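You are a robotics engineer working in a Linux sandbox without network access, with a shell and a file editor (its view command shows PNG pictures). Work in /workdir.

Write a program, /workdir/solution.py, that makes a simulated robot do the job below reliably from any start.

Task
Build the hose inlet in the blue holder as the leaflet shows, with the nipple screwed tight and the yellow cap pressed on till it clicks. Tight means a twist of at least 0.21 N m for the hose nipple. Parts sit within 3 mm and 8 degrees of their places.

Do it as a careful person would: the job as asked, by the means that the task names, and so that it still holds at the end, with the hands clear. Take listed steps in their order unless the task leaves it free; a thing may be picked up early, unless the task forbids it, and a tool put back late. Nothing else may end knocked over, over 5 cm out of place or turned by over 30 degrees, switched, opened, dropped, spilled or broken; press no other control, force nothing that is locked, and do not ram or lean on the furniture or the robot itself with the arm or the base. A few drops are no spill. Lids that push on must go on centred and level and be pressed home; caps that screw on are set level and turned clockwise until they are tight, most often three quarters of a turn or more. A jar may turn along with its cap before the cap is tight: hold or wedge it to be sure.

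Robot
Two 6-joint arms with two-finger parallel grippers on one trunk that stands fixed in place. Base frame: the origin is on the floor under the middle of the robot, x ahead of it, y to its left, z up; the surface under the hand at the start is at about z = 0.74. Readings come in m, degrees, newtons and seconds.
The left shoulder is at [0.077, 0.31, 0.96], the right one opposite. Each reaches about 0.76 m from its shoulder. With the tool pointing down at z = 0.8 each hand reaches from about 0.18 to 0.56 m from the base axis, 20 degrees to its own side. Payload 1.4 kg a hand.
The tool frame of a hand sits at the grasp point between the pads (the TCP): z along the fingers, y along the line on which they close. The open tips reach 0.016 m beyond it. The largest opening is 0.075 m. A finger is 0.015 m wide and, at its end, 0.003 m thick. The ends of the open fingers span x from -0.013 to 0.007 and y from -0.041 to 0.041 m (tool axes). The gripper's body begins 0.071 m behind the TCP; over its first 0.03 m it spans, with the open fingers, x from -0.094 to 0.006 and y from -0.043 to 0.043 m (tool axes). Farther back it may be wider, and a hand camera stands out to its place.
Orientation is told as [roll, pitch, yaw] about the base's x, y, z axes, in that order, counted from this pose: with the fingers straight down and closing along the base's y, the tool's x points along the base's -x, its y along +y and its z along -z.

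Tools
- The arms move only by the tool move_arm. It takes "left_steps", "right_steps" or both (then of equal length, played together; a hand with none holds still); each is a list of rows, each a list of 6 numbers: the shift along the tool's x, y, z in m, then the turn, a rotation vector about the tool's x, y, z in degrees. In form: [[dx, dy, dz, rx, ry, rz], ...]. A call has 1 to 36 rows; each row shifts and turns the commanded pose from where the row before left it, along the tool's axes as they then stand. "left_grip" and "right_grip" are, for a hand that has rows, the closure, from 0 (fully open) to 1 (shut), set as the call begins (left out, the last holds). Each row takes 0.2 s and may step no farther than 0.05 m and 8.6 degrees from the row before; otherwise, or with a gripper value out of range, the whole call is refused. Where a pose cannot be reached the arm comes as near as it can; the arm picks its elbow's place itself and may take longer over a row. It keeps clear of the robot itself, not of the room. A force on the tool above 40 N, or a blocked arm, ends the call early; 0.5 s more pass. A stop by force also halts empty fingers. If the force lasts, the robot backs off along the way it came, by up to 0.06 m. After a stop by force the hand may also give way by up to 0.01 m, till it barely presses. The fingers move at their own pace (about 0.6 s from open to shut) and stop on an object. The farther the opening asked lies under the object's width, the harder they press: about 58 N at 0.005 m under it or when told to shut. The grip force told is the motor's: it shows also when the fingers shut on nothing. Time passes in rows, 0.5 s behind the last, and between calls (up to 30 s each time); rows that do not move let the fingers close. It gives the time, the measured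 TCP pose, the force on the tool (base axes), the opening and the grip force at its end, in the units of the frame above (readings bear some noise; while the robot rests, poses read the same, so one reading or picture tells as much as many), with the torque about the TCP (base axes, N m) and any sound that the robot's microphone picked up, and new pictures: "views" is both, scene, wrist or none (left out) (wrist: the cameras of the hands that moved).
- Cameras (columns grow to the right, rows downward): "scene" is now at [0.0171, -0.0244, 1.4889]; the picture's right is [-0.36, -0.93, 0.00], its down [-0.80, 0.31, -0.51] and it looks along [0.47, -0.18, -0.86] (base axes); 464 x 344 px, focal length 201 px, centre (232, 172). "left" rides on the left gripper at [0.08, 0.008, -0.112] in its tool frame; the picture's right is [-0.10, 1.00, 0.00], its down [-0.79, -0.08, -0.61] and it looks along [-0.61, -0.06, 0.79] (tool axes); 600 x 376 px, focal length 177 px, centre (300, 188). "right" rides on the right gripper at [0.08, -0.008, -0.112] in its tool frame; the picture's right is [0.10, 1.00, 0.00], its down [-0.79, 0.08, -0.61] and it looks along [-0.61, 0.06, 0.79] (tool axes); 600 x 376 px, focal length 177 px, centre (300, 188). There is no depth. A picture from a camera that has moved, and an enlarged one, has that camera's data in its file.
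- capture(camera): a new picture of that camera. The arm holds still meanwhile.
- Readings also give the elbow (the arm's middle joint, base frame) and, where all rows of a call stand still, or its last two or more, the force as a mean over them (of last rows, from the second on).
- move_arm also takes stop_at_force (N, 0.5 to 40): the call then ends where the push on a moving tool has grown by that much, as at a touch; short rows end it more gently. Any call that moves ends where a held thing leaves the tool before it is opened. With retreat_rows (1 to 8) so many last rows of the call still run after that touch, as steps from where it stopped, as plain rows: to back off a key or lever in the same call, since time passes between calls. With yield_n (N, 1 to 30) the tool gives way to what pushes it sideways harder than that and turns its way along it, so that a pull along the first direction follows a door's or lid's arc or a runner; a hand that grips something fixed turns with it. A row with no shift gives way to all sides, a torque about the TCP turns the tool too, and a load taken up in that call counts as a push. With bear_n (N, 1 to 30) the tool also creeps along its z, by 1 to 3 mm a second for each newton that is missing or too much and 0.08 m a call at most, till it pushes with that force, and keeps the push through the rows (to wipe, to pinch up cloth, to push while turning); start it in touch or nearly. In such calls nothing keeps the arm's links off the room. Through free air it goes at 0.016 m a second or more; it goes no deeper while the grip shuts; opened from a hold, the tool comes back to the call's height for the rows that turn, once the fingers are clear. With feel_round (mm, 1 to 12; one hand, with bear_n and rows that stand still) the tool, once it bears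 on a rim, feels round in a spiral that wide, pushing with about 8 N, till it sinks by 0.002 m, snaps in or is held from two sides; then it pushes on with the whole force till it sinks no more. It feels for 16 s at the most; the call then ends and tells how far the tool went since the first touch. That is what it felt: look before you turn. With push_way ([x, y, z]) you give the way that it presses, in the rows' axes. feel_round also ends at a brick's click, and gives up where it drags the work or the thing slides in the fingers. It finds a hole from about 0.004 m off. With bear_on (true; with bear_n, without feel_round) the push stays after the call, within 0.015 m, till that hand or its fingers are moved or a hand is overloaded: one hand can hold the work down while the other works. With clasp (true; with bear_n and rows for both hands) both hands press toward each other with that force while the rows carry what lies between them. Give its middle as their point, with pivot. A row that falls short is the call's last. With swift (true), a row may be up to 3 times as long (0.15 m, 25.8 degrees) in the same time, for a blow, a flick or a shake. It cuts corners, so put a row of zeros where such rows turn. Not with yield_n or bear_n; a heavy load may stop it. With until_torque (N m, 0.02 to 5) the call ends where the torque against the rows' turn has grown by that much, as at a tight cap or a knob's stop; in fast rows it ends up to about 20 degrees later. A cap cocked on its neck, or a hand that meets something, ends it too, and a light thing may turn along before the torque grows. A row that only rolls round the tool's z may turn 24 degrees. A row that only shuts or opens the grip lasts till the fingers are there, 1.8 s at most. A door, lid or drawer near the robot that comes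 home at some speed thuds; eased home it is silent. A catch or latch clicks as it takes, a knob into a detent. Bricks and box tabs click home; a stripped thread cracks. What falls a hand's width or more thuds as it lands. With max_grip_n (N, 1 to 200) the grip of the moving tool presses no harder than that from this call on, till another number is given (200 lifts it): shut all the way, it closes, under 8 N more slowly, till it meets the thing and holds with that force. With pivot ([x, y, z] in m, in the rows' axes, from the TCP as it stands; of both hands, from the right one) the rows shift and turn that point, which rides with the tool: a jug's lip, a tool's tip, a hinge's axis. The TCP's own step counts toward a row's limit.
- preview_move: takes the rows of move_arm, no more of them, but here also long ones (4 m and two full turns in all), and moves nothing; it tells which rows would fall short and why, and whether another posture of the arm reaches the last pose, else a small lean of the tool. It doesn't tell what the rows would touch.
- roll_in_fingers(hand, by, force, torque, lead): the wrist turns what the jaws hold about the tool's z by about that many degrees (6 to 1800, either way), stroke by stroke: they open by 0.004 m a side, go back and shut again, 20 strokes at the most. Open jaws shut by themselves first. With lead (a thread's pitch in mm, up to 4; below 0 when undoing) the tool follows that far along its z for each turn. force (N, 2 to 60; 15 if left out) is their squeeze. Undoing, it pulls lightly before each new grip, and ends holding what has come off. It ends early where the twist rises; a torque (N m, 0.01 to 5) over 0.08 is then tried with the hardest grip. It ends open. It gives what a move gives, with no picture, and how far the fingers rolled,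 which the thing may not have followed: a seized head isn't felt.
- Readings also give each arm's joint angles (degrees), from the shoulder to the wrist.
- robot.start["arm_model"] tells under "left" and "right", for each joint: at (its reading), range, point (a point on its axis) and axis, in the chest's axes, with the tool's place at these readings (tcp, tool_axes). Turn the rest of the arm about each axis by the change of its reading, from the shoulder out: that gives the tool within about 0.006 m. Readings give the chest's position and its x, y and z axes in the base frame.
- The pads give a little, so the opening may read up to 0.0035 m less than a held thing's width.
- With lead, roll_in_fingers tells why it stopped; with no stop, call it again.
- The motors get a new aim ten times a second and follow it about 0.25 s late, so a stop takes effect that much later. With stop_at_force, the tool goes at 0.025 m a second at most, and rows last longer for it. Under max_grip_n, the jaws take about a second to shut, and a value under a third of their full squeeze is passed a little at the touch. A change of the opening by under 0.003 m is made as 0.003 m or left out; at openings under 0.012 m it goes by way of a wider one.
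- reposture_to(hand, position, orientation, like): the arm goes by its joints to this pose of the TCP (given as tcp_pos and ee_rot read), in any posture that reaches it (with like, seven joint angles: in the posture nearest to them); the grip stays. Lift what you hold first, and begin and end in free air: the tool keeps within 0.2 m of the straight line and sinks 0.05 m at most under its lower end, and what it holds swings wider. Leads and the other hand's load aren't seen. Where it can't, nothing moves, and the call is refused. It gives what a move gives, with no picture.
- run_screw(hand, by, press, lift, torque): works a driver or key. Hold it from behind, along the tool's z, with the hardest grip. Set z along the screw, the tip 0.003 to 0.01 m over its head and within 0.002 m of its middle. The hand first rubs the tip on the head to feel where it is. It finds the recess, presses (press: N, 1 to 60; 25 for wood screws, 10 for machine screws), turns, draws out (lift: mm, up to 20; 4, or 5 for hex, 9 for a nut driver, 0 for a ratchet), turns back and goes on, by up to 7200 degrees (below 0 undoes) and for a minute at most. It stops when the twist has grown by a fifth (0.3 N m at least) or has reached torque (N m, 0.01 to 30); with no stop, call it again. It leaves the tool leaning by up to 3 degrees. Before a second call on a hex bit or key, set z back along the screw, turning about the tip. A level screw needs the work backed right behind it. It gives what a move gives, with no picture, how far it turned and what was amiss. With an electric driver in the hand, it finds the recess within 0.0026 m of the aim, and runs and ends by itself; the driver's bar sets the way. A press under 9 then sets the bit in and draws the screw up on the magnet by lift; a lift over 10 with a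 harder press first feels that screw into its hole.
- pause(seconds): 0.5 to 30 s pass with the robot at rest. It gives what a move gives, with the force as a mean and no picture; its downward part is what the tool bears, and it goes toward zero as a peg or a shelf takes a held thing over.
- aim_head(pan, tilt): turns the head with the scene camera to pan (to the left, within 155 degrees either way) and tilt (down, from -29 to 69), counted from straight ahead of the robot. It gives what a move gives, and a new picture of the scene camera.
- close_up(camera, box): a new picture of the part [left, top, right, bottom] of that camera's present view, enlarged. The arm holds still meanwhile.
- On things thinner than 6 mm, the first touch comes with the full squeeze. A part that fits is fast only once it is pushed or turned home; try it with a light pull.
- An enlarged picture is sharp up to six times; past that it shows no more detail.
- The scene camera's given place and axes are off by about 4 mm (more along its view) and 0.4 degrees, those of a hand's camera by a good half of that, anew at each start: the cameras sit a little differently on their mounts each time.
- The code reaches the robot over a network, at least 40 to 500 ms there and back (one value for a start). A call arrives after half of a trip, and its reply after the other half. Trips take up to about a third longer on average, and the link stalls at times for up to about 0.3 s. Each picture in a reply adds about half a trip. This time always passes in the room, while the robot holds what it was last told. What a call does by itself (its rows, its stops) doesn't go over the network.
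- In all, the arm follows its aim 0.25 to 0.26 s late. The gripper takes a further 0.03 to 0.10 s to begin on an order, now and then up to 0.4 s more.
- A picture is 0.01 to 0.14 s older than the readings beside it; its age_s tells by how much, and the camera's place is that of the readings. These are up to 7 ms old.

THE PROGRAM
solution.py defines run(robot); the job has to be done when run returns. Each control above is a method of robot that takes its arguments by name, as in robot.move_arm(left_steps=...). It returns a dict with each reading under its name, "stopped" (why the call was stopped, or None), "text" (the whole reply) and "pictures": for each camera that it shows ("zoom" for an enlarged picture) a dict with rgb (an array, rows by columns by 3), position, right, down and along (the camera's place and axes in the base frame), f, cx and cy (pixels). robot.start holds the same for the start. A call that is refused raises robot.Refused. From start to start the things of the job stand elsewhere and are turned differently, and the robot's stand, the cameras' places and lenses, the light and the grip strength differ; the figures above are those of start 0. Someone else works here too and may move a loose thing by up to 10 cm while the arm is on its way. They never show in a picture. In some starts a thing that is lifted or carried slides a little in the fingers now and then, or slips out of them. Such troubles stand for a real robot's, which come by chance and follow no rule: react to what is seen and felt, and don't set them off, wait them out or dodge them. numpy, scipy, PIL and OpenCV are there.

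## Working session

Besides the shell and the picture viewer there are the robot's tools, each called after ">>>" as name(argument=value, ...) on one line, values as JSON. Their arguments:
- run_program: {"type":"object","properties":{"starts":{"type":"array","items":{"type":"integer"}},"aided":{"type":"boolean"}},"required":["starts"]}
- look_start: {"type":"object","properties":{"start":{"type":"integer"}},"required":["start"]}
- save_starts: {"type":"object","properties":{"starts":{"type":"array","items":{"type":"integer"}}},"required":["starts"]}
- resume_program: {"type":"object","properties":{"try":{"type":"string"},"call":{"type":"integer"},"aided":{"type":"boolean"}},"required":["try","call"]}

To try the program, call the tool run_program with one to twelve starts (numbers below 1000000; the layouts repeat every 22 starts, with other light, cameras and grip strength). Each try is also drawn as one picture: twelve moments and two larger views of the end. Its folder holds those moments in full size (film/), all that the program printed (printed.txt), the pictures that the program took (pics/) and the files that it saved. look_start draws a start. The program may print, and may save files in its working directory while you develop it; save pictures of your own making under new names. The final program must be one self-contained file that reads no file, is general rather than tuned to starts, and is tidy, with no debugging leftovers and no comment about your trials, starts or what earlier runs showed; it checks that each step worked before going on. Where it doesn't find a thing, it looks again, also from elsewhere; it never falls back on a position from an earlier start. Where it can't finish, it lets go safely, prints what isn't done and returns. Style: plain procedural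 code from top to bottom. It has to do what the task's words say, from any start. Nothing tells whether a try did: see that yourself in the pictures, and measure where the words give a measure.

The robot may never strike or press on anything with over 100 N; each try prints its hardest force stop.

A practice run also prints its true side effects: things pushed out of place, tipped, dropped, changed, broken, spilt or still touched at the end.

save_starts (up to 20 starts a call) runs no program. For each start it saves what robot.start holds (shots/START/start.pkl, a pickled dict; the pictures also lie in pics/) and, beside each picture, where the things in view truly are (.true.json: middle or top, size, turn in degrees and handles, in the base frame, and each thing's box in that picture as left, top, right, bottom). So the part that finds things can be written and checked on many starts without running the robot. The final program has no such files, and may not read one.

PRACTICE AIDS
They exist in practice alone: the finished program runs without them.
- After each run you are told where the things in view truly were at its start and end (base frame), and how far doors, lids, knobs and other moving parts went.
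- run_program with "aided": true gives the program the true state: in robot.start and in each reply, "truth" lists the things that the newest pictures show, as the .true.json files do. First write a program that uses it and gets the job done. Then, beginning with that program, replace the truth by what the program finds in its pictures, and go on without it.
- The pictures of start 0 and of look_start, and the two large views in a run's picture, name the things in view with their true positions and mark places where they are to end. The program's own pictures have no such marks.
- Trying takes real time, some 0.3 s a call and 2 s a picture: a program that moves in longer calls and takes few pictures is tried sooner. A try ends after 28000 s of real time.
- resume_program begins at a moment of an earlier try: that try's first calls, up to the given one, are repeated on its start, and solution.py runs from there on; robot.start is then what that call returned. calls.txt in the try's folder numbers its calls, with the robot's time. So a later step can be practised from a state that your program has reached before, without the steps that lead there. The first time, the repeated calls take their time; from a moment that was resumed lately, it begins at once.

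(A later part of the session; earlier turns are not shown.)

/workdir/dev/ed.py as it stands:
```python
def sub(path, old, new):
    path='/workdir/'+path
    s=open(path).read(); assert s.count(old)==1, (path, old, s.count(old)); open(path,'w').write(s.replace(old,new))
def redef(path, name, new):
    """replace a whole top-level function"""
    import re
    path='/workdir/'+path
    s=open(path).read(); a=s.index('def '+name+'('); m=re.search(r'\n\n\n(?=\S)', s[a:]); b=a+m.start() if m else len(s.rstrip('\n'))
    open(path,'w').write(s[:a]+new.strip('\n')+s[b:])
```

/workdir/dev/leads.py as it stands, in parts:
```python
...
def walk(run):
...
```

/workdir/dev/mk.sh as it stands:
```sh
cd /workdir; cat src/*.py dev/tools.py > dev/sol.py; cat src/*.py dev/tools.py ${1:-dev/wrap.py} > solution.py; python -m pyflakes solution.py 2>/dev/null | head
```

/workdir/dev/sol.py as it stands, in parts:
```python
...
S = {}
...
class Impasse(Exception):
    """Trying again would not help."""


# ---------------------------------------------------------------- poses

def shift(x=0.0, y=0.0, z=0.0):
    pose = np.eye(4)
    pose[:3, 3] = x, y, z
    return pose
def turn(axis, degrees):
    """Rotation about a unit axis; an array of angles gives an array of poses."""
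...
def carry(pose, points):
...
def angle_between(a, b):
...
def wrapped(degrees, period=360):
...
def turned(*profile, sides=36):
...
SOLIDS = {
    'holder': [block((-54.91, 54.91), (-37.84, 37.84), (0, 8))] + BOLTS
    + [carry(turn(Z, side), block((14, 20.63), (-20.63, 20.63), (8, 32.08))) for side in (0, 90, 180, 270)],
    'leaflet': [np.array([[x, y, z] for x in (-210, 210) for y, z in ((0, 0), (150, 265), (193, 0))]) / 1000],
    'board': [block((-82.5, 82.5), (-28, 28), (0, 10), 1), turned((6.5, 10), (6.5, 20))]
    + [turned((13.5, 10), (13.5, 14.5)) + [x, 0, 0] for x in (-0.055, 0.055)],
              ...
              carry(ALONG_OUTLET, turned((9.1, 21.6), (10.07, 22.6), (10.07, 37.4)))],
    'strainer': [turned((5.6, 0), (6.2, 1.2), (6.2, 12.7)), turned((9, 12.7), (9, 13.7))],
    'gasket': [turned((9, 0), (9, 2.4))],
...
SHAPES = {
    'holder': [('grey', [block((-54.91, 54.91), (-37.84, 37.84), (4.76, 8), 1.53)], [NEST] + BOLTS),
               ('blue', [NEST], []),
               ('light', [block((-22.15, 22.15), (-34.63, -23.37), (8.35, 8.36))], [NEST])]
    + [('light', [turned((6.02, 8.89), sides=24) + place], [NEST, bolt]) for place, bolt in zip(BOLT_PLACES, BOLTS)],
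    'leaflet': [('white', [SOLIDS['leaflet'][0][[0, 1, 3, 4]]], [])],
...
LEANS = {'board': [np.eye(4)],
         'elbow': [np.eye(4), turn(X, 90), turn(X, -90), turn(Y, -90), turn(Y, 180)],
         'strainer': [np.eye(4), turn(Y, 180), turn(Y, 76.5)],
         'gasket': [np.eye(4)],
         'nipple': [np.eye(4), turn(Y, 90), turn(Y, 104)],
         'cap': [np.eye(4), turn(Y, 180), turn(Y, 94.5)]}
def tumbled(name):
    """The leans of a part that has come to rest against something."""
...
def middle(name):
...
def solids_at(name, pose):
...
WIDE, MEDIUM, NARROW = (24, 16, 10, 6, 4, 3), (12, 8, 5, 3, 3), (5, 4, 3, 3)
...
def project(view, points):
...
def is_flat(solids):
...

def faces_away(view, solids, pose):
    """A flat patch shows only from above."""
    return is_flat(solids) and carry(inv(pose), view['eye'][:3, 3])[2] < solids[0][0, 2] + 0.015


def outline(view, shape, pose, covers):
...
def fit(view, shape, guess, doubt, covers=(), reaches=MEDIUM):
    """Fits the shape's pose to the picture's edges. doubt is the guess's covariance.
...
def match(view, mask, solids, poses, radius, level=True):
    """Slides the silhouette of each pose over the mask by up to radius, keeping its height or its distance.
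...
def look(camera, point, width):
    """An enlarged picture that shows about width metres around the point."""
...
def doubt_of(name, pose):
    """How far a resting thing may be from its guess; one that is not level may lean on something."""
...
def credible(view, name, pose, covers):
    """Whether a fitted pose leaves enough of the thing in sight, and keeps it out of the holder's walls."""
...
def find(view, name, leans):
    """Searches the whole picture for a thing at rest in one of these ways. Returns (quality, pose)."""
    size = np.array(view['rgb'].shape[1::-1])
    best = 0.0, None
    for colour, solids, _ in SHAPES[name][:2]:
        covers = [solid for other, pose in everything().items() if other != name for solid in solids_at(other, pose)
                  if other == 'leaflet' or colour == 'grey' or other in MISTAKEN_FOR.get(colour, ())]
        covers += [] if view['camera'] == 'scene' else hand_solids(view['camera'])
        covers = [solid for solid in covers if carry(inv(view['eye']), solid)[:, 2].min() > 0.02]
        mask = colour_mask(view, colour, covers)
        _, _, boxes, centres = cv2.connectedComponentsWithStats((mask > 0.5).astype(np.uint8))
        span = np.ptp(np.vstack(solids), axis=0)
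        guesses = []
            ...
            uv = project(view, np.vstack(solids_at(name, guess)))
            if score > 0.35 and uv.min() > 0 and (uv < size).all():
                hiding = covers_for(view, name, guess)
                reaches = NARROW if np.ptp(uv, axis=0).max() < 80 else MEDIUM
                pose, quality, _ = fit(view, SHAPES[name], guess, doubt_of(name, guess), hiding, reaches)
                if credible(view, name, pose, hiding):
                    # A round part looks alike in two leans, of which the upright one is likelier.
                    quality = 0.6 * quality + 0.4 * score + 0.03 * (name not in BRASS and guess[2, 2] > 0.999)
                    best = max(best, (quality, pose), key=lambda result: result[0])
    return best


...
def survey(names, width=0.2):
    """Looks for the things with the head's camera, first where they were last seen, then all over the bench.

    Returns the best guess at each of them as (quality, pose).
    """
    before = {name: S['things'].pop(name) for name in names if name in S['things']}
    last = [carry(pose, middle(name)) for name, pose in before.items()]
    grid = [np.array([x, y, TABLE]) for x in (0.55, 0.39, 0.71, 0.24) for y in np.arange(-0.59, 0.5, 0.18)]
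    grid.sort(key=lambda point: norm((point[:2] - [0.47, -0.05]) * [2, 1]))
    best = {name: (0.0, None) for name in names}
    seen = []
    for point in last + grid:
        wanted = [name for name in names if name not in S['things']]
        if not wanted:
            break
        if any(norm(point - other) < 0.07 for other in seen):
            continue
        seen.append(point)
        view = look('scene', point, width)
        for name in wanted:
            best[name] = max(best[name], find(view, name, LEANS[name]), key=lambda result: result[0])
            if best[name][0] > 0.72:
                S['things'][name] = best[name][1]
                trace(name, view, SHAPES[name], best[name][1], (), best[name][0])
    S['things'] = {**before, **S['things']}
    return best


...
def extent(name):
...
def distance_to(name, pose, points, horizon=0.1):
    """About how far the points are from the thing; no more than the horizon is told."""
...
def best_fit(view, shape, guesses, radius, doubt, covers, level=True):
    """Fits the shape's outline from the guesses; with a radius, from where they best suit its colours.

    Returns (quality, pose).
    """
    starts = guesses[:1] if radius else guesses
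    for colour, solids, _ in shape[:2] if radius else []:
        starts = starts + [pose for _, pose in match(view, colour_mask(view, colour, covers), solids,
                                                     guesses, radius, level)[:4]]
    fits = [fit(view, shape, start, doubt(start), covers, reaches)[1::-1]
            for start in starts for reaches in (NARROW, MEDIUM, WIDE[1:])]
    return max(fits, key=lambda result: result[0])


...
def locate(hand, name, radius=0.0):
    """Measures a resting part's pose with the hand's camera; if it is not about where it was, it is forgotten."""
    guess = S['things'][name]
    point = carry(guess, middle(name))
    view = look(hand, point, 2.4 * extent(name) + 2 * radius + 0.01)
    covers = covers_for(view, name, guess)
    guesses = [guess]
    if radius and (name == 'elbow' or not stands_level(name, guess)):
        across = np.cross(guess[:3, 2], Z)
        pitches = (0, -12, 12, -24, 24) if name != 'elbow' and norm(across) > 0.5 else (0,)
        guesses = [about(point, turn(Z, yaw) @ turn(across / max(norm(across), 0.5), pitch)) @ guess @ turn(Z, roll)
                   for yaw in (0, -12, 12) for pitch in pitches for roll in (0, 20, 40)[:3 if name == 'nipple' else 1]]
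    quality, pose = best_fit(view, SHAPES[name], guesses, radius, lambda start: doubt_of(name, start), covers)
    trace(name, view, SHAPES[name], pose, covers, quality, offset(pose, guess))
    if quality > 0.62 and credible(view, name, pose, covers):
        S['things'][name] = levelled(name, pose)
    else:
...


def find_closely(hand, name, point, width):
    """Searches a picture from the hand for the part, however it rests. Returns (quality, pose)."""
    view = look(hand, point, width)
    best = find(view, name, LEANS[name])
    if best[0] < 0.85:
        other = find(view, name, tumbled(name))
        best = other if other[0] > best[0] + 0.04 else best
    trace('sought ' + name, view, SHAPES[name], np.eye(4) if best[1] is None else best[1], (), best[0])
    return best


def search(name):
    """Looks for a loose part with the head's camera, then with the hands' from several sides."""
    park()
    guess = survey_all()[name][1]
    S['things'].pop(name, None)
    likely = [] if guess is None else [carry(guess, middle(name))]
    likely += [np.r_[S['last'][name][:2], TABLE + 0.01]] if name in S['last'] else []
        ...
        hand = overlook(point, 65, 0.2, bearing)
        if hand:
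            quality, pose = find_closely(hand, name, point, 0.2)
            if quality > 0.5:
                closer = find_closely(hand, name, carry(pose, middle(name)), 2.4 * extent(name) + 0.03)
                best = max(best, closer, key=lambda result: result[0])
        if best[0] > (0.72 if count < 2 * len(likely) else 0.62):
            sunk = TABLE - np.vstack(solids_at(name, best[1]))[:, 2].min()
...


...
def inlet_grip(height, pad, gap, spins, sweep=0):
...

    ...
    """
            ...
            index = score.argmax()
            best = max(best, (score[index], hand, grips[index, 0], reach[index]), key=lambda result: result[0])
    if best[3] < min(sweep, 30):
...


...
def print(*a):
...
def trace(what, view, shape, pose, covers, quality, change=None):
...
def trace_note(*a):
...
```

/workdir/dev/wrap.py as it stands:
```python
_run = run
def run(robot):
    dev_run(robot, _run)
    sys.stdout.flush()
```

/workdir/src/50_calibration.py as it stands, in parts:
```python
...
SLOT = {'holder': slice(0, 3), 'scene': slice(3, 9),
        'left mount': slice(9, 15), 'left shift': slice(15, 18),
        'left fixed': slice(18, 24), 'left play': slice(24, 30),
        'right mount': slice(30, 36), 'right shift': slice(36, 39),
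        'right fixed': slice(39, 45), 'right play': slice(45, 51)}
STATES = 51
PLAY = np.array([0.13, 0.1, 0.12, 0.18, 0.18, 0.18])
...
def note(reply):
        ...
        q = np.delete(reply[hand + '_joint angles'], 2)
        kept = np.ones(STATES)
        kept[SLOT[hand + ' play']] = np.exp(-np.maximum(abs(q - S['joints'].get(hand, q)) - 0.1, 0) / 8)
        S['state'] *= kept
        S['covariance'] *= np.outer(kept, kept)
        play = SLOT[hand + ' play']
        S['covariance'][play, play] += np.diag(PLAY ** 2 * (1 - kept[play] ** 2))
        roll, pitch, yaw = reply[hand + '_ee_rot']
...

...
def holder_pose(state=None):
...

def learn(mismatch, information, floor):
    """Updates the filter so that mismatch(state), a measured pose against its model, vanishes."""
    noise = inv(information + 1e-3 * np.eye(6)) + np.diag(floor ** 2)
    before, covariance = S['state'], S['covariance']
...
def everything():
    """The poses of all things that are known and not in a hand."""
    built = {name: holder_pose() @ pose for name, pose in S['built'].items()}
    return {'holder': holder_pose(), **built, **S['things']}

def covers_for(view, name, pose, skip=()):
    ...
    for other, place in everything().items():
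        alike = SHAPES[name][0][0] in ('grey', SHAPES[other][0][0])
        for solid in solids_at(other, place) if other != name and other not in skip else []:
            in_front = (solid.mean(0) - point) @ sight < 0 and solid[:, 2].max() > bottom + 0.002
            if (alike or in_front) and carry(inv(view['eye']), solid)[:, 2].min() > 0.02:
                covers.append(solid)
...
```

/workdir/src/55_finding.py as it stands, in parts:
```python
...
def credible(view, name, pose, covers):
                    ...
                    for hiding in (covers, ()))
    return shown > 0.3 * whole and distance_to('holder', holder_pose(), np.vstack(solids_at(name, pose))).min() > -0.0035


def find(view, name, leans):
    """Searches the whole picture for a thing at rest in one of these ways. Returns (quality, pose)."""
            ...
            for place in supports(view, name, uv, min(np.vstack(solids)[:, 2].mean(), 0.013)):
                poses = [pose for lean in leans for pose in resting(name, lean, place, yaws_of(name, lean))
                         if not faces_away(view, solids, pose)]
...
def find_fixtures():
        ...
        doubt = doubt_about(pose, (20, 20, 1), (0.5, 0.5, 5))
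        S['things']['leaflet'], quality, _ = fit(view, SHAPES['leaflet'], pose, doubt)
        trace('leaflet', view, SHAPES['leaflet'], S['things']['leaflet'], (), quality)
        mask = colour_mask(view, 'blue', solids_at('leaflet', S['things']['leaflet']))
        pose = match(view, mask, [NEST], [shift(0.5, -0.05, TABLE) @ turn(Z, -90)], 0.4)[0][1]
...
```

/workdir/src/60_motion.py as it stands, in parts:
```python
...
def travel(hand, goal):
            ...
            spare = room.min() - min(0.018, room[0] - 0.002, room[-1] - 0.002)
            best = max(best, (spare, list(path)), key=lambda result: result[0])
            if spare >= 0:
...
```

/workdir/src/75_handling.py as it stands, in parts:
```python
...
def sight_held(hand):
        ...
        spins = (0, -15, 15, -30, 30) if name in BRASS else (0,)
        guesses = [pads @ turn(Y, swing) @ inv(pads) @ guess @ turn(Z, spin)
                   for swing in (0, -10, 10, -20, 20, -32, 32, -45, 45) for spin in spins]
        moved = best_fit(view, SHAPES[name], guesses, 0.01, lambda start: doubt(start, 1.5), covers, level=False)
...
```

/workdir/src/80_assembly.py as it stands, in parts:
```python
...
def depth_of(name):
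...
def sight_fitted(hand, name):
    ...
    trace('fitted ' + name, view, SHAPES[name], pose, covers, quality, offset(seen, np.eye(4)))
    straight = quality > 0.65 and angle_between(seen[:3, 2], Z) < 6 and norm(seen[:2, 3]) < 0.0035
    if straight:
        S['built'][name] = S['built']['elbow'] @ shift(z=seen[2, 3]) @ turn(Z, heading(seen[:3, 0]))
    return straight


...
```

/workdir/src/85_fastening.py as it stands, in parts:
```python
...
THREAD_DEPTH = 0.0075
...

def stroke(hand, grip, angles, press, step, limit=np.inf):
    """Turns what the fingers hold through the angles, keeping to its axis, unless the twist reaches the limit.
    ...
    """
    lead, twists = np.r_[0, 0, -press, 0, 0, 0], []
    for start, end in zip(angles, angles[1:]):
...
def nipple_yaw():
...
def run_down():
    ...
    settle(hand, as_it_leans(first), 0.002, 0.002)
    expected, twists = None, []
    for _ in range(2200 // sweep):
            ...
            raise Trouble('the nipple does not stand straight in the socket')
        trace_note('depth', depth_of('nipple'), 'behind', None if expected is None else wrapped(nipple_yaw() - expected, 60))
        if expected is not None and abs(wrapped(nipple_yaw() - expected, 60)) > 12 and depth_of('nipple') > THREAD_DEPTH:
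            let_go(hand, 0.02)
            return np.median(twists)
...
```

```bash
cd /workdir && cat > dev/foot.py <<'E'
import sys; sys.path.insert(0,'/workdir/dev')
from sol import *
import sol
F=[f for f in pickle.load(open('/tmp/lying.pkl','rb')) if np.ptp(project(f['view'],np.vstack(solids_at('strainer',f['pose']))),axis=0).max()>70 and f['q']>0.5]
def graze(view, solids, pose):
    e=carry(inv(pose), view['eye'][:3, 3])
    return is_flat(solids) and e[2] < solids[0][0, 2] + G*norm(e)
sol.faces_away=graze
for G,r0,z1,r1 in ((0.1,5.6,1.2,6.2),(0.3,5.6,1.2,6.2),(0.3,4.6,2,6.2),(0.3,4,2.2,6.2),(0.3,3.5,2.2,6.2),(0.3,4,1.7,6.2),(0.3,4,2.7,6.2),(0.3,4,2.2,6.05),(0.3,4,2.2,6.35)):
    SOLIDS['strainer'][0]=turned((r0,0),(r1,z1),(r1,12.7))
    q=[fit(f['view'],SHAPES['strainer'],f['pose'],doubt_of('strainer',f['pose']),f['covers'],MEDIUM)[1] for f in F]
    print(G,r0,z1,r1,np.mean(q).round(3),np.percentile(q,[0,10,25,50]).round(2))
E
python dev/foot.py
```

```text
0.1 5.6 1.2 6.2 0.694 [0.34 0.47 0.59 0.68]
0.3 5.6 1.2 6.2 0.694 [0.34 0.47 0.59 0.68]
0.3 4.6 2 6.2 0.718 [0.33 0.46 0.65 0.7 ]
0.3 4 2.2 6.2 0.714 [0.29 0.44 0.65 0.72]
0.3 3.5 2.2 6.2 0.685 [0.28 0.44 0.59 0.68]
0.3 4 1.7 6.2 0.706 [0.3  0.46 0.62 0.69]
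0.3 4 2.7 6.2 0.698 [0.27 0.45 0.62 0.68]
0.3 4 2.2 6.05 0.714 [0.29 0.45 0.65 0.71]
0.3 4 2.2 6.35 0.686 [0.27 0.46 0.59 0.67]
```

```bash
cd /workdir && python - <<'E'
import sys; sys.path.insert(0,'dev')
from ed import *
sub('src/30_shapes.py', "turned((5.6, 0), (6.2, 1.2), (6.2, 12.7))", "turned((4.4, 0), (6.15, 2.1), (6.15, 12.7))")
redef('src/40_vision.py', 'faces_away', '''def faces_away(view, solids, pose):
    """A flat patch shows only from well above."""
    eye = carry(inv(pose), view['eye'][:3, 3]) - solids[0].mean(0)
    return is_flat(solids) and eye[2] < 0.3 * norm(eye)
''')
sub('src/55_finding.py', '''    """Searches the whole picture for a thing at rest in one of these ways. Returns (quality, pose)."""
    size = np.array(view['rgb'].shape[1::-1])
    best = 0.0, None
''', '''    """Searches the whole picture for a thing at rest in one of these ways. Returns (quality, pose) pairs."""
    size = np.array(view['rgb'].shape[1::-1])
    found = []
''')
sub('src/55_finding.py', '''                    best = max(best, (quality, pose), key=lambda result: result[0])
    return best
''', '''                    found.append((quality, pose))
    return found
''')
sub('src/55_finding.py', '''            best[name] = max(best[name], find(view, name, LEANS[name]), key=lambda result: result[0])
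''', '''            best[name] = best_of([best[name]] + find(view, name, LEANS[name]))
''')
redef('src/75_handling.py', 'find_closely', '''def find_closely(hand, name, point, width):
    """Searches a picture from the hand for the part, however it rests.

    Returns (quality, pose) for each place where it may be, the best first.
    """
    view = look(hand, point, width)
    found = find(view, name, LEANS[name])
    if not found or best_of(found)[0] < 0.85:
        found += [(quality - 0.04, pose) for quality, pose in find(view, name, tumbled(name))]
    places = []
    for quality, pose in sorted(found, key=lambda result: -result[0]):
        if quality > 0.5 and all(norm(carry(inv(other) @ pose, middle(name)) - middle(name)) > 0.015
                                 for _, other in places):
            places.append((quality, pose))
    trace('sought ' + name, view, SHAPES[name], places[0][1] if places else np.eye(4), (), places[0][0] if places else 0)
    return places
''')
sub('src/75_handling.py', '''        if hand:
            quality, pose = find_closely(hand, name, point, 0.2)
            if quality > 0.5:
                closer = find_closely(hand, name, carry(pose, middle(name)), 2.4 * extent(name) + 0.03)
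                best = max(best, closer, key=lambda result: result[0])
''', '''        for _, pose in find_closely(hand, name, point, 0.2)[:3] if hand else []:
            if best[0] < 0.8:
                best = best_of([best] + find_closely(hand, name, carry(pose, middle(name)), 2.4 * extent(name) + 0.03))
''')
sub('src/75_handling.py', "    return max(fits, key=lambda result: result[0])", "    return best_of(fits)")
sub('src/75_handling.py', "    if quality > 0.62 and credible(view, name, pose, covers):", "    if quality > (0.55 if name == 'strainer' else 0.62) and credible(view, name, pose, covers):")
sub('src/60_motion.py', "best = max(best, (spare, list(path)), key=lambda result: result[0])", "best = best_of([best, (spare, list(path))])")
sub('src/80_assembly.py', "best = max(best, (score[index], hand, grips[index, 0], reach[index]), key=lambda result: result[0])", "best = best_of([best, (score[index], hand, grips[index, 0], reach[index])])")
sub('src/10_geometry.py', '''    """Trying again would not help."""

''', '''    """Trying again would not help."""


def best_of(results):
    """The result whose first member, its score, is the highest."""
    return max(results, key=lambda result: result[0])

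''')
E
sed -n 25,95p src/10_geometry.py; grep -n "lambda result" src/*.py; sh dev/mk.sh; cat > dev/refind.py <<'E'
import sys; sys.path.insert(0,'/workdir/dev')
from sol import *
import sol
for run,K in (('046_start57',4),('040_start40',4),('039_start17',4)):
    D=pickle.load(open(f'runs/{run}/log.pkl','rb'))
    S.clear(); S.update(pickle.load(open(f'runs/{run}/state_{K}.pkl','rb'))); S['things'].pop('strainer',None)
    for f in D['fits']:
        if f['what']=='sought strainer':
            h=f['view']['camera']; r=D['log'][f['call']-2][2]
            r=[l[2] for l in D['log'][:f['call']] if 'left_tcp_pos' in l[2]][-1]
            S['gap'][h]=r[h+'_finger_gap']
            sol.true_tool=lambda hand,state=None,f=f: f['tool']
            sol.look=lambda *a,f=f: f['view']; sol.trace=lambda *a: None
            P=find_closely(h,'strainer',None,None)
            print(run,f['n'],'%.2f'%f['q'],' | '.join(f"{q:.2f} {carry(p,middle('strainer')).round(3)} {angle_between(p[:3,2],Z):.0f}" for q,p in P))
E
python dev/refind.py
```

```text
class Impasse(Exception):
    """Trying again would not help."""


def best_of(results):
    """The result whose first member, its score, is the highest."""
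    return max(results, key=lambda result: result[0])


# ---------------------------------------------------------------- poses

def shift(x=0.0, y=0.0, z=0.0):
    pose = np.eye(4)
    pose[:3, 3] = x, y, z
    return pose


def turn(axis, degrees):
    """Rotation about a unit axis; an array of angles gives an array of poses."""
    angle = np.radians(degrees)[..., None, None]
    cross = np.cross(np.eye(3), axis)
    pose = np.zeros(angle.shape[:-2] + (4, 4))
    pose[..., :3, :3] = np.eye(3) + np.sin(angle) * cross + (1 - np.cos(angle)) * cross @ cross
    pose[..., 3, 3] = 1
    return pose


def carry(pose, points):
    return np.asarray(points, float) @ np.swapaxes(pose[..., :3, :3], -1, -2) + (
        pose[:3, 3] if pose.ndim == 2 else pose[..., None, :3, 3])


def nudged(pose, change):
    """The pose shifted by change[:3] and turned about its own origin by change[3:] (radians)."""
    moved = shift(*(pose[:3, 3] + change[:3]))
    moved[:3, :3] = cv2.Rodrigues(np.asarray(change[3:], float))[0] @ pose[:3, :3]
    return moved


def offset(pose, origin):
    """The change that nudges origin to pose."""
    rotation = Rotation.from_matrix(pose[:3, :3] @ origin[:3, :3].T)
    return np.r_[pose[:3, 3] - origin[:3, 3], rotation.as_rotvec()]


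def spread(millimetres, degrees):
    return np.r_[np.ones(3) * millimetres / 1000, np.radians(np.ones(3) * degrees)]


def heading(vector):
    return np.degrees(np.arctan2(vector[..., 1], vector[..., 0]))


def angle_between(a, b):
    return np.degrees(np.arccos(np.clip(a @ b / norm(a) / norm(b), -1, 1)))


def wrapped(degrees, period=360):
    return (degrees + period / 2) % period - period / 2


DOWN = turn(Y, 180)


def hand_pose(position, yaw, tilt=0.0):
    """Fingers down, then tilted so that they point away from the hand's camera."""
    return shift(*position) @ turn(Z, yaw) @ turn(Y, -tilt) @ DOWN


src/10_geometry.py:32:    return max(results, key=lambda result: result[0])
src/40_vision.py:209:    return sorted(results, key=lambda result: -result[0])
src/55_finding.py:74:        for score, guess in sorted(guesses, key=lambda result: -result[0])[:10]:
src/75_handling.py:73:    for quality, pose in sorted(found, key=lambda result: -result[0]):
046_start57 45 0.79 0.76 [ 0.361 -0.064  0.747] 70
046_start57 46 0.47 
046_start57 47 0.69 0.76 [ 0.362 -0.065  0.747] 72
046_start57 48 0.68 0.76 [ 0.362 -0.066  0.748] 69
046_start57 49 0.66 
046_start57 50 0.00 
046_start57 51 0.86 0.58 [0.479 0.002 0.75 ] 106 | 0.58 [0.42  0.003 0.75 ] 111 | 0.54 [0.419 0.019 0.748] 32
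046_start57 52 0.00 
046_start57 53 0.67 0.73 [ 0.363 -0.063  0.746] 76
046_start57 54 0.65 0.71 [ 0.364 -0.064  0.749] 78
046_start57 55 0.73 0.78 [ 0.364 -0.064  0.747] 76
046_start57 56 0.68 0.74 [ 0.364 -0.065  0.749] 78
046_start57 57 0.76 0.79 [ 0.364 -0.063  0.748] 78
046_start57 58 0.74 0.80 [ 0.365 -0.064  0.75 ] 77
046_start57 64 0.82 0.80 [ 0.362 -0.064  0.746] 74
046_start57 65 0.47 
046_start57 66 0.83 0.79 [ 0.362 -0.065  0.747] 77
046_start57 67 0.48 
046_start57 68 0.64 
046_start57 69 0.00 
046_start57 70 0.84 0.69 [0.455 0.01  0.758] 110 | 0.53 [0.42  0.003 0.75 ] 111
046_start57 71 0.00 
046_start57 72 0.71 0.72 [ 0.363 -0.063  0.747] 75
046_start57 73 0.63 0.70 [ 0.364 -0.064  0.749] 78
046_start57 74 0.66 0.72 [ 0.363 -0.064  0.747] 76
046_start57 75 0.67 0.74 [ 0.364 -0.065  0.749] 78
046_start57 76 0.76 0.79 [ 0.366 -0.064  0.748] 65
046_start57 77 0.72 0.79 [ 0.366 -0.065  0.749] 77
040_start40 72 0.81 0.83 [0.518 0.056 0.747] 74
040_start40 73 0.72 0.70 [0.517 0.056 0.747] 76
040_start40 84 0.82 0.85 [0.339 0.001 0.747] 76
040_start40 85 0.78 0.76 [0.339 0.001 0.746] 76
040_start40 96 0.87 0.87 [0.338 0.001 0.747] 75
040_start40 97 0.78 0.74 [0.339 0.001 0.747] 76
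039_start17 59 0.54 0.91 [ 0.534 -0.14   0.756] 0 | 0.59 [ 0.531 -0.14   0.779] 68
039_start17 60 0.48 0.95 [ 0.534 -0.14   0.755] 0
039_start17 61 0.53 0.92 [ 0.534 -0.14   0.756] 0 | 0.57 [ 0.532 -0.141  0.779] 68
039_start17 62 0.45 0.96 [ 0.534 -0.14   0.756] 0
039_start17 63 0.00 
039_start17 64 0.55 
039_start17 65 0.00 
039_start17 66 0.75 0.90 [ 0.533 -0.133  0.748] 0 | 0.70 [0.713 0.014 0.748] 77
039_start17 67 0.45 
039_start17 68 0.68 0.89 [ 0.533 -0.133  0.748] 0 | 0.68 [0.718 0.026 0.747] 180
039_start17 69 0.48 
039_start17 70 0.50 0.80 [ 0.536 -0.129  0.757] 67
039_start17 71 0.49 0.98 [ 0.534 -0.138  0.757] 1
039_start17 72 0.71 0.58 [0.562 0.106 0.747] 77 | 0.56 [0.563 0.096 0.759] 89
039_start17 73 0.57 0.50 [0.561 0.106 0.747] 76
039_start17 74 0.53 0.93 [ 0.535 -0.14   0.758] 0
039_start17 75 0.39 0.98 [ 0.535 -0.14   0.757] 0
039_start17 76 0.49 0.93 [ 0.534 -0.138  0.758] 0
039_start17 77 0.63 0.91 [ 0.534 -0.138  0.757] 5 | 0.71 [ 0.548 -0.144  0.748] 75
039_start17 78 0.80 0.99 [ 0.534 -0.138  0.756] 0 | 0.53 [ 0.531 -0.136  0.779] 68
039_start17 91 0.55 0.89 [ 0.537 -0.137  0.75 ] 0 | 0.60 [ 0.533 -0.14   0.779] 70
039_start17 92 0.52 0.95 [ 0.534 -0.139  0.757] 0
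039_start17 93 0.70 0.68 [ 0.543 -0.134  0.756] 71
039_start17 94 0.81 0.56 [ 0.534 -0.137  0.755] 19 | 0.55 [ 0.547 -0.134  0.749] 68
```

```bash
cd /workdir && cat > dev/final.py <<'E'
"""Builds the tidy file from src/: python dev/final.py [out]"""
import glob, re, sys, ast
text = ''.join(open(f).read() for f in sorted(glob.glob('/workdir/src/*.py')))
lines = [l for l in text.split('\n') if not re.match(r'\s*trace\w*\(', l)]
text = '\n'.join(lines)
text = re.sub(r'\n{4,}', '\n\n\n', text).rstrip('\n') + '\n'
text = re.sub(r'([^\n])\n{1,2}(# -{20,})', r'\1\n\n\n\2', text)
assert 'trace' not in text
tree = ast.parse(text)
for n, l in enumerate(text.split('\n'), 1):
    if len(l) > 120: print('long', n, len(l), l.strip()[:60])
tops = [n.name for n in tree.body if isinstance(n, (ast.FunctionDef, ast.ClassDef))]
tops += [t.id for n in tree.body if isinstance(n, ast.Assign) for x in n.targets for t in ast.walk(x) if isinstance(t, ast.Name)]
used = {n.id for n in ast.walk(tree) if isinstance(n, ast.Name) and isinstance(n.ctx, ast.Load)}
print('unused', [t for t in tops if t not in used], 'twice', {t for t in tops if tops.count(t) > 1})
for f in [n for n in ast.walk(tree) if isinstance(n, ast.FunctionDef)]:
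    loads = {n.id for n in ast.walk(f) if isinstance(n, ast.Name) and isinstance(n.ctx, ast.Load)}
    stores = {n.id for n in ast.walk(f) if isinstance(n, ast.Name) and isinstance(n.ctx, ast.Store)} | {a.arg for a in f.args.args}
    odd = stores - loads - {'_'}
    if odd: print('unused in', f.name, odd)
    if stores & set(tops): print('shadow in', f.name, stores & set(tops))
open(sys.argv[1] if len(sys.argv) > 1 else '/tmp/final.py', 'w').write(text)
print(text.count('\n'), 'lines')
E
python dev/final.py; sh dev/mk.sh
```

```text
Traceback (most recent call last):
  File "/workdir/dev/final.py", line 8, in <module>
    assert 'trace' not in text
           ^^^^^^^^^^^^^^^^^^^
AssertionError
```

```bash
cd /workdir && cat src/*.py | grep -n "trace" | grep -vE "^[0-9]+:\s*trace" ; sed -i "s/assert 'trace' not in text/assert 'trace' not in text.replace('np.trace', '')/" dev/final.py; python dev/final.py; sh dev/mk.sh
```

```text
875:        cosines = (np.trace(steps[:, :3, :3], axis1=1, axis2=2) - 1) / 2
long 695 121 return shown > 0.3 * whole and distance_to('holder', holder_
long 1833 121 if expected is not None and abs(wrapped(nipple_yaw() - expec
unused ['run'] twice set()
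shadow in note {'play'}
shadow in learn {'floor'}
shadow in everything {'built'}
shadow in covers_for {'alike'}
shadow in find {'leans'}
unused in find_fixtures {'quality'}
shadow in sight_held {'swing'}
shadow in sight_fitted {'straight'}
shadow in stroke {'press'}
1944 lines
```

```bash
cd /workdir && python - <<'E'
import sys,re; sys.path.insert(0,'dev')
from ed import *
sub('src/55_finding.py', """    return shown > 0.3 * whole and distance_to('holder', holder_pose(), np.vstack(solids_at(name, pose))).min() > -0.0035
""", """    room = distance_to('holder', holder_pose(), np.vstack(solids_at(name, pose))).min()
    return shown > 0.3 * whole and room > -0.0035
""")
sub('src/85_fastening.py', """        trace_note('depth', depth_of('nipple'), 'behind', None if expected is None else wrapped(nipple_yaw() - expected, 60))
        if expected is not None and abs(wrapped(nipple_yaw() - expected, 60)) > 12 and depth_of('nipple') > THREAD_DEPTH:
""", """        behind = abs(wrapped(nipple_yaw() - expected, 60))
        trace_note('depth', depth_of('nipple'), 'behind', behind)
        if twists and behind > 12 and depth_of('nipple') > THREAD_DEPTH:
""")
sub('src/85_fastening.py', "    expected, twists = None, []", "    expected, twists = 0, []")
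sub('src/50_calibration.py', """        kept = np.ones(STATES)
        kept[SLOT[hand + ' play']] = np.exp(""", """        kept, loose = np.ones(STATES), SLOT[hand + ' play']
        kept[loose] = np.exp(""")
sub('src/50_calibration.py', """        play = SLOT[hand + ' play']
        S['covariance'][play, play] += np.diag(PLAY ** 2 * (1 - kept[play] ** 2))""", """        S['covariance'][loose, loose] += np.diag(PLAY ** 2 * (1 - kept[loose] ** 2))""")
sub('src/50_calibration.py', "def learn(mismatch, information, floor):", "def learn(mismatch, information, least_noise):")
sub('src/50_calibration.py', "np.diag(floor ** 2)", "np.diag(least_noise ** 2)")
sub('src/50_calibration.py', "    built = {name: holder_pose() @ pose", "    inlet = {name: holder_pose() @ pose")
sub('src/50_calibration.py', "**built, **S['things']}", "**inlet, **S['things']}")
sub('src/50_calibration.py', "        alike = SHAPES", "        blends = SHAPES")
sub('src/50_calibration.py', "(alike or in_front)", "(blends or in_front)")
sub('src/55_finding.py', "def find(view, name, leans):", "def find(view, name, ways):")
sub('src/55_finding.py', "for lean in leans for pose", "for lean in ways for pose")
sub('src/55_finding.py', """        S['things']['leaflet'], quality, _ = fit(view, SHAPES['leaflet'], pose, doubt)
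        trace('leaflet', view, SHAPES['leaflet'], S['things']['leaflet'], (), quality)
""", """        S['things']['leaflet'] = fit(view, SHAPES['leaflet'], pose, doubt)[0]
        trace('leaflet', view, SHAPES['leaflet'], S['things']['leaflet'], (), score)
""")
sub('src/75_handling.py', "pads @ turn(Y, swing) @", "pads @ turn(Y, tilt) @")
sub('src/75_handling.py', "for swing in (0, -10,", "for tilt in (0, -10,")
sub('src/80_assembly.py', """    straight = quality > 0.65 and""", """    upright = quality > 0.65 and""")
sub('src/80_assembly.py', """    if straight:
""", """    if upright:
""")
sub('src/80_assembly.py', """    return straight
""", """    return upright
""")
sub('src/85_fastening.py', "def stroke(hand, grip, angles, press, step,", "def stroke(hand, grip, angles, push, step,")
sub('src/85_fastening.py', "np.r_[0, 0, -press, 0, 0, 0]", "np.r_[0, 0, -push, 0, 0, 0]")
E
python dev/final.py; sh dev/mk.sh
```

```text
unused ['run'] twice set()
1945 lines
```

>>> run_program(starts=[67,68,69,70,71,72,73,74,75,76,77,78])

```text
start 67: the program ran to its end; ended at 879 s after 490 calls; force stops 0; side effects: none; picture: runs/049_start67/film.png
truly, at the start (base frame, m): inlet elbow middle [0.436, -0.133, 0.761], turned 6.0 degrees; mesh strainer middle [0.519, 0.075, 0.747], turned -54.0 degrees; fibre gasket middle [0.453, 0.225, 0.761], turned -93.0 degrees; hose nipple middle [0.592, 0.094, 0.753], turned 118.0 degrees; dust cap middle [0.329, 0.039, 0.75], turned -76.0 degrees; inlet parts board middle [0.453, 0.225, 0.751], turned -93.0 degrees
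truly, at the end (base frame, m): inlet elbow middle [0.449, -0.013, 0.781], turned -93.0 degrees; mesh strainer middle [0.45, 0.0, 0.783], turned -79.0 degrees; hose nipple middle [0.45, 0.0, 0.819], turned -37.0 degrees; dust cap middle [0.45, 0.0, 0.838], turned -121.0 degrees
Done: elbow into the holder
Done: strainer into the elbow
Done: gasket onto the strainer
The nipple is tightened to about 0.41 N m.
Done: nipple screwed tight
Done: cap pressed on
cpu 75.9

start 68: the program ran to its end; ended at 676 s after 492 calls; force stops 0; side effects: none; picture: runs/049_start68/film.png
truly, at the start (base frame, m): inlet elbow middle [0.512, -0.115, 0.761], turned 78.0 degrees; fibre gasket middle [0.354, 0.09, 0.761], turned -91.0 degrees; hose nipple middle [0.574, 0.178, 0.753], turned 48.0 degrees; dust cap middle [0.6, -0.017, 0.75], turned -152.0 degrees; inlet parts board middle [0.354, 0.09, 0.751], turned -91.0 degrees
truly, at the end (base frame, m): inlet elbow middle [0.45, -0.012, 0.781], turned -92.0 degrees; fibre gasket middle [0.45, 0.0, 0.792], turned -32.0 degrees; hose nipple middle [0.45, 0.0, 0.819], turned -52.0 degrees; dust cap middle [0.45, 0.0, 0.838], turned -137.0 degrees
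Done: elbow into the holder
Done: strainer into the elbow
Done: gasket onto the strainer
The nipple is tightened to about 0.41 N m.
Done: nipple screwed tight
Done: cap pressed on
cpu 62.0

start 69: the program ran to its end; ended at 721 s after 509 calls; force stops 0; side effects: none; picture: runs/049_start69/film.png
truly, at the start (base frame, m): inlet elbow middle [0.666, -0.138, 0.761], turned -6.0 degrees; mesh strainer middle [0.461, -0.112, 0.747], turned -88.0 degrees; fibre gasket middle [0.435, 0.068, 0.761], turned -124.0 degrees; hose nipple middle [0.498, 0.104, 0.756], turned -151.0 degrees; dust cap middle [0.497, -0.227, 0.75], turned -169.0 degrees; inlet parts board middle [0.434, 0.068, 0.751], turned -124.0 degrees
truly, at the end (base frame, m): inlet elbow middle [0.55, -0.113, 0.781], turned -92.0 degrees; mesh strainer middle [0.55, -0.101, 0.783], turned -77.0 degrees; fibre gasket middle [0.551, -0.1, 0.792], turned -157.0 degrees; hose nipple middle [0.55, -0.1, 0.819], turned -155.0 degrees; dust cap middle [0.55, -0.1, 0.839], turned 164.0 degrees
Done: elbow into the holder
Done: strainer into the elbow
Done: gasket onto the strainer
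The nipple is tightened to about 0.39 N m.
Done: nipple screwed tight
Done: cap pressed on
cpu 59.1

start 70: the program ran to its end; ended at 687 s after 523 calls; force stops 0; side effects: none; picture: runs/049_start70/film.png
truly, at the start (base frame, m): inlet elbow middle [0.516, -0.06, 0.761], turned -27.0 degrees; fibre gasket middle [0.531, 0.283, 0.761], turned -62.0 degrees; hose nipple middle [0.587, 0.089, 0.753], turned 131.0 degrees; dust cap middle [0.529, 0.101, 0.75], turned 164.0 degrees; inlet parts board middle [0.531, 0.283, 0.751], turned -62.0 degrees
truly, at the end (base frame, m): inlet elbow middle [0.449, 0.037, 0.781], turned -92.0 degrees; fibre gasket middle [0.45, 0.05, 0.792], turned -38.0 degrees; hose nipple middle [0.45, 0.05, 0.819], turned 72.0 degrees; dust cap middle [0.45, 0.05, 0.838], turned 153.0 degrees
Done: elbow into the holder
Done: strainer into the elbow
Done: gasket onto the strainer
The nipple is tightened to about 0.38 N m.
Done: nipple screwed tight
Done: cap pressed on
cpu 62.4

start 71: the program ran to its end; ended at 794 s after 507 calls; force stops 0; side effects: none; picture: runs/049_start71/film.png
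truly, at the start (base frame, m): inlet elbow middle [0.59, -0.183, 0.761], turned -70.0 degrees; mesh strainer middle [0.487, 0.106, 0.747], turned -26.0 degrees; fibre gasket middle [0.45, 0.22, 0.761], turned -128.0 degrees; hose nipple middle [0.596, -0.06, 0.753], turned -25.0 degrees; dust cap middle [0.47, -0.248, 0.75], turned -108.0 degrees; inlet parts board middle [0.45, 0.22, 0.751], turned -128.0 degrees
truly, at the end (base frame, m): inlet elbow middle [0.5, -0.013, 0.781], turned -92.0 degrees; mesh strainer middle [0.5, 0.001, 0.783], turned -20.0 degrees; fibre gasket middle [0.5, 0.0, 0.792], turned 178.0 degrees; hose nipple middle [0.5, 0.0, 0.819], turned 56.0 degrees; dust cap middle [0.5, 0.0, 0.838], turned -140.0 degrees
Done: elbow into the holder
Done: strainer into the elbow
Done: gasket onto the strainer
The nipple is tightened to about 0.40 N m.
Done: nipple screwed tight
Done: cap pressed on
cpu 50.2

start 72: the program ran to its end; ended at 1026 s after 689 calls; force stops 0; side effects: none; picture: runs/049_start72/film.png
truly, at the start (base frame, m): inlet elbow middle [0.637, -0.389, 0.761], turned 169.0 degrees; mesh strainer middle [0.503, -0.161, 0.747], turned -162.0 degrees; fibre gasket middle [0.488, 0.174, 0.761], turned -100.0 degrees; hose nipple middle [0.377, 0.125, 0.753], turned 109.0 degrees; dust cap middle [0.344, -0.131, 0.75], turned 37.0 degrees; inlet parts board middle [0.488, 0.174, 0.751], turned -100.0 degrees; leaflet middle [0.695, -0.082, 0.873], turned -91.0 degrees
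truly, at the end (base frame, m): inlet elbow middle [0.449, -0.063, 0.781], turned -92.0 degrees; mesh strainer middle [0.45, -0.05, 0.783], turned -154.0 degrees; fibre gasket middle [0.449, -0.05, 0.792], turned -155.0 degrees; hose nipple middle [0.45, -0.05, 0.819], turned 99.0 degrees; dust cap middle [0.45, -0.05, 0.838], turned -173.0 degrees
Trying again: the elbow slipped from the fingers
Trying again: the elbow cannot be seen against the holder
Done: elbow into the holder
Done: strainer into the elbow
Done: gasket onto the strainer
The nipple is tightened to about 0.41 N m.
Done: nipple screwed tight
Done: cap pressed on
cpu 129.5

start 73: the program ran to its end; ended at 841 s after 540 calls; force stops 0; side effects: none; picture: runs/049_start73/film.png
truly, at the start (base frame, m): inlet elbow middle [0.418, -0.337, 0.761], turned -27.0 degrees; mesh strainer middle [0.334, 0.023, 0.747], turned -176.0 degrees; fibre gasket middle [0.527, 0.132, 0.761], turned -88.0 degrees; hose nipple middle [0.613, 0.143, 0.753], turned -175.0 degrees; dust cap middle [0.497, -0.269, 0.75], turned 65.0 degrees; leaflet middle [0.695, -0.147, 0.873], turned -94.0 degrees; inlet parts board middle [0.527, 0.132, 0.751], turned -88.0 degrees
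truly, at the end (base frame, m): inlet elbow middle [0.5, -0.063, 0.781], turned -92.0 degrees; mesh strainer middle [0.499, -0.05, 0.783], turned 119.0 degrees; hose nipple middle [0.5, -0.05, 0.819], turned 69.0 degrees; dust cap middle [0.5, -0.05, 0.838], turned 81.0 degrees
Done: elbow into the holder
Done: strainer into the elbow
Done: gasket onto the strainer
Trying again: the nipple slipped from the fingers
The nipple is tightened to about 0.42 N m.
Done: nipple screwed tight
Done: cap pressed on
cpu 70.9

start 74: the program ran to its end; ended at 713 s after 500 calls; force stops 0; side effects: none; picture: runs/049_start74/film.png
truly, at the start (base frame, m): inlet elbow middle [0.594, -0.101, 0.761], turned -180.0 degrees; mesh strainer middle [0.394, -0.131, 0.747], turned 85.0 degrees; fibre gasket middle [0.488, 0.128, 0.761], turned -122.0 degrees; hose nipple middle [0.64, -0.013, 0.753], turned -121.0 degrees; dust cap middle [0.529, -0.203, 0.75], turned 31.0 degrees; inlet parts board middle [0.488, 0.128, 0.751], turned -122.0 degrees
truly, at the end (base frame, m): inlet elbow middle [0.5, -0.063, 0.781], turned -92.0 degrees; mesh strainer middle [0.499, -0.05, 0.783], turned 139.0 degrees; fibre gasket middle [0.5, -0.05, 0.792], turned -157.0 degrees; hose nipple middle [0.5, -0.05, 0.819], turned -52.0 degrees; dust cap middle [0.5, -0.05, 0.838], turned 45.0 degrees
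Done: elbow into the holder
Done: strainer into the elbow
Done: gasket onto the strainer
The nipple is tightened to about 0.45 N m.
Done: nipple screwed tight
Done: cap pressed on
cpu 47.0

start 75: the program ran to its end; ended at 813 s after 625 calls; force stops 0; side effects: none; picture: runs/049_start75/film.png
truly, at the start (base frame, m): inlet elbow middle [0.552, -0.409, 0.761], turned 50.0 degrees; mesh strainer middle [0.538, 0.152, 0.747], turned -3.0 degrees; fibre gasket middle [0.389, 0.064, 0.761], turned -91.0 degrees; hose nipple middle [0.442, 0.108, 0.753], turned -128.0 degrees; dust cap middle [0.481, -0.151, 0.75], turned 121.0 degrees; inlet parts board middle [0.389, 0.064, 0.751], turned -91.0 degrees
truly, at the end (base frame, m): inlet elbow middle [0.499, -0.063, 0.781], turned -92.0 degrees; fibre gasket middle [0.501, -0.05, 0.792], turned -82.0 degrees; hose nipple middle [0.5, -0.05, 0.819], turned 68.0 degrees; dust cap middle [0.5, -0.05, 0.839], turned 136.0 degrees
Done: elbow into the holder
Done: strainer into the elbow
Done: gasket onto the strainer
Trying again: the nipple cannot be seen against the holder
Trying again: the nipple slipped from the fingers
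The nipple is tightened to about 0.51 N m.
Done: nipple screwed tight
Done: cap pressed on
cpu 84.5

start 76: the program ran to its end; ended at 844 s after 511 calls; force stops 0; side effects: none; picture: runs/049_start76/film.png
truly, at the start (base frame, m): inlet elbow middle [0.514, -0.085, 0.761], turned -87.0 degrees; mesh strainer middle [0.328, 0.061, 0.747], turned -40.0 degrees; fibre gasket middle [0.375, -0.057, 0.761], turned -117.0 degrees; hose nipple middle [0.582, -0.024, 0.753], turned -10.0 degrees; dust cap middle [0.492, -0.385, 0.75], turned -72.0 degrees; inlet parts board middle [0.375, -0.057, 0.751], turned -117.0 degrees
truly, at the end (base frame, m): inlet elbow middle [0.449, -0.163, 0.781], turned -92.0 degrees; mesh strainer middle [0.45, -0.15, 0.783], turned 76.0 degrees; hose nipple middle [0.45, -0.15, 0.819], turned 54.0 degrees; dust cap middle [0.45, -0.15, 0.838], turned -57.0 degrees
Done: elbow into the holder
Done: strainer into the elbow
Done: gasket onto the strainer
The nipple is tightened to about 0.39 N m.
Done: nipple screwed tight
Done: cap pressed on
cpu 69.6

start 77: the program ran to its end; ended at 778 s after 540 calls; force stops 0; side effects: none; picture: runs/049_start77/film.png
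truly, at the start (base frame, m): inlet elbow middle [0.655, -0.065, 0.761], turned 28.0 degrees; mesh strainer middle [0.396, -0.119, 0.747], turned -55.0 degrees; fibre gasket middle [0.397, 0.0, 0.761], turned -122.0 degrees; hose nipple middle [0.451, 0.184, 0.753], turned -21.0 degrees; dust cap middle [0.444, -0.211, 0.75], turned -29.0 degrees; inlet parts board middle [0.397, 0.0, 0.751], turned -122.0 degrees
truly, at the end (base frame, m): inlet elbow middle [0.5, -0.112, 0.781], turned -92.0 degrees; mesh strainer middle [0.5, -0.1, 0.783], turned 0.0 degrees; fibre gasket middle [0.501, -0.1, 0.792], turned -83.0 degrees; hose nipple middle [0.5, -0.1, 0.819], turned 99.0 degrees; dust cap middle [0.5, -0.1, 0.838], turned -74.0 degrees
Done: elbow into the holder
Done: strainer into the elbow
Done: gasket onto the strainer
The nipple is tightened to about 0.46 N m.
Done: nipple screwed tight
Done: cap pressed on
cpu 80.5

start 78: the program ran to its end; ended at 570 s after 476 calls; force stops 0; side effects: none; picture: runs/049_start78/film.png
truly, at the start (base frame, m): inlet elbow middle [0.312, -0.205, 0.761], turned -32.0 degrees; mesh strainer middle [0.563, -0.055, 0.747], turned 0.0 degrees; fibre gasket middle [0.348, 0.035, 0.761], turned -68.0 degrees; hose nipple middle [0.38, -0.161, 0.753], turned 14.0 degrees; dust cap middle [0.392, -0.391, 0.75], turned -19.0 degrees; inlet parts board middle [0.348, 0.035, 0.751], turned -68.0 degrees
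truly, at the end (base frame, m): inlet elbow middle [0.512, -0.241, 0.766], turned -120.0 degrees; mesh strainer middle [0.515, -0.235, 0.752], turned 149.0 degrees; fibre gasket middle [0.52, -0.226, 0.752], turned -28.0 degrees; hose nipple middle [0.533, -0.201, 0.754], turned 151.0 degrees; dust cap middle [0.392, -0.391, 0.75], turned -19.0 degrees
Done: elbow into the holder
Done: strainer into the elbow
Done: gasket onto the strainer
Given up: the nipple was not found
Not done: nipple screwed tight, cap pressed on
cpu 68.8
```

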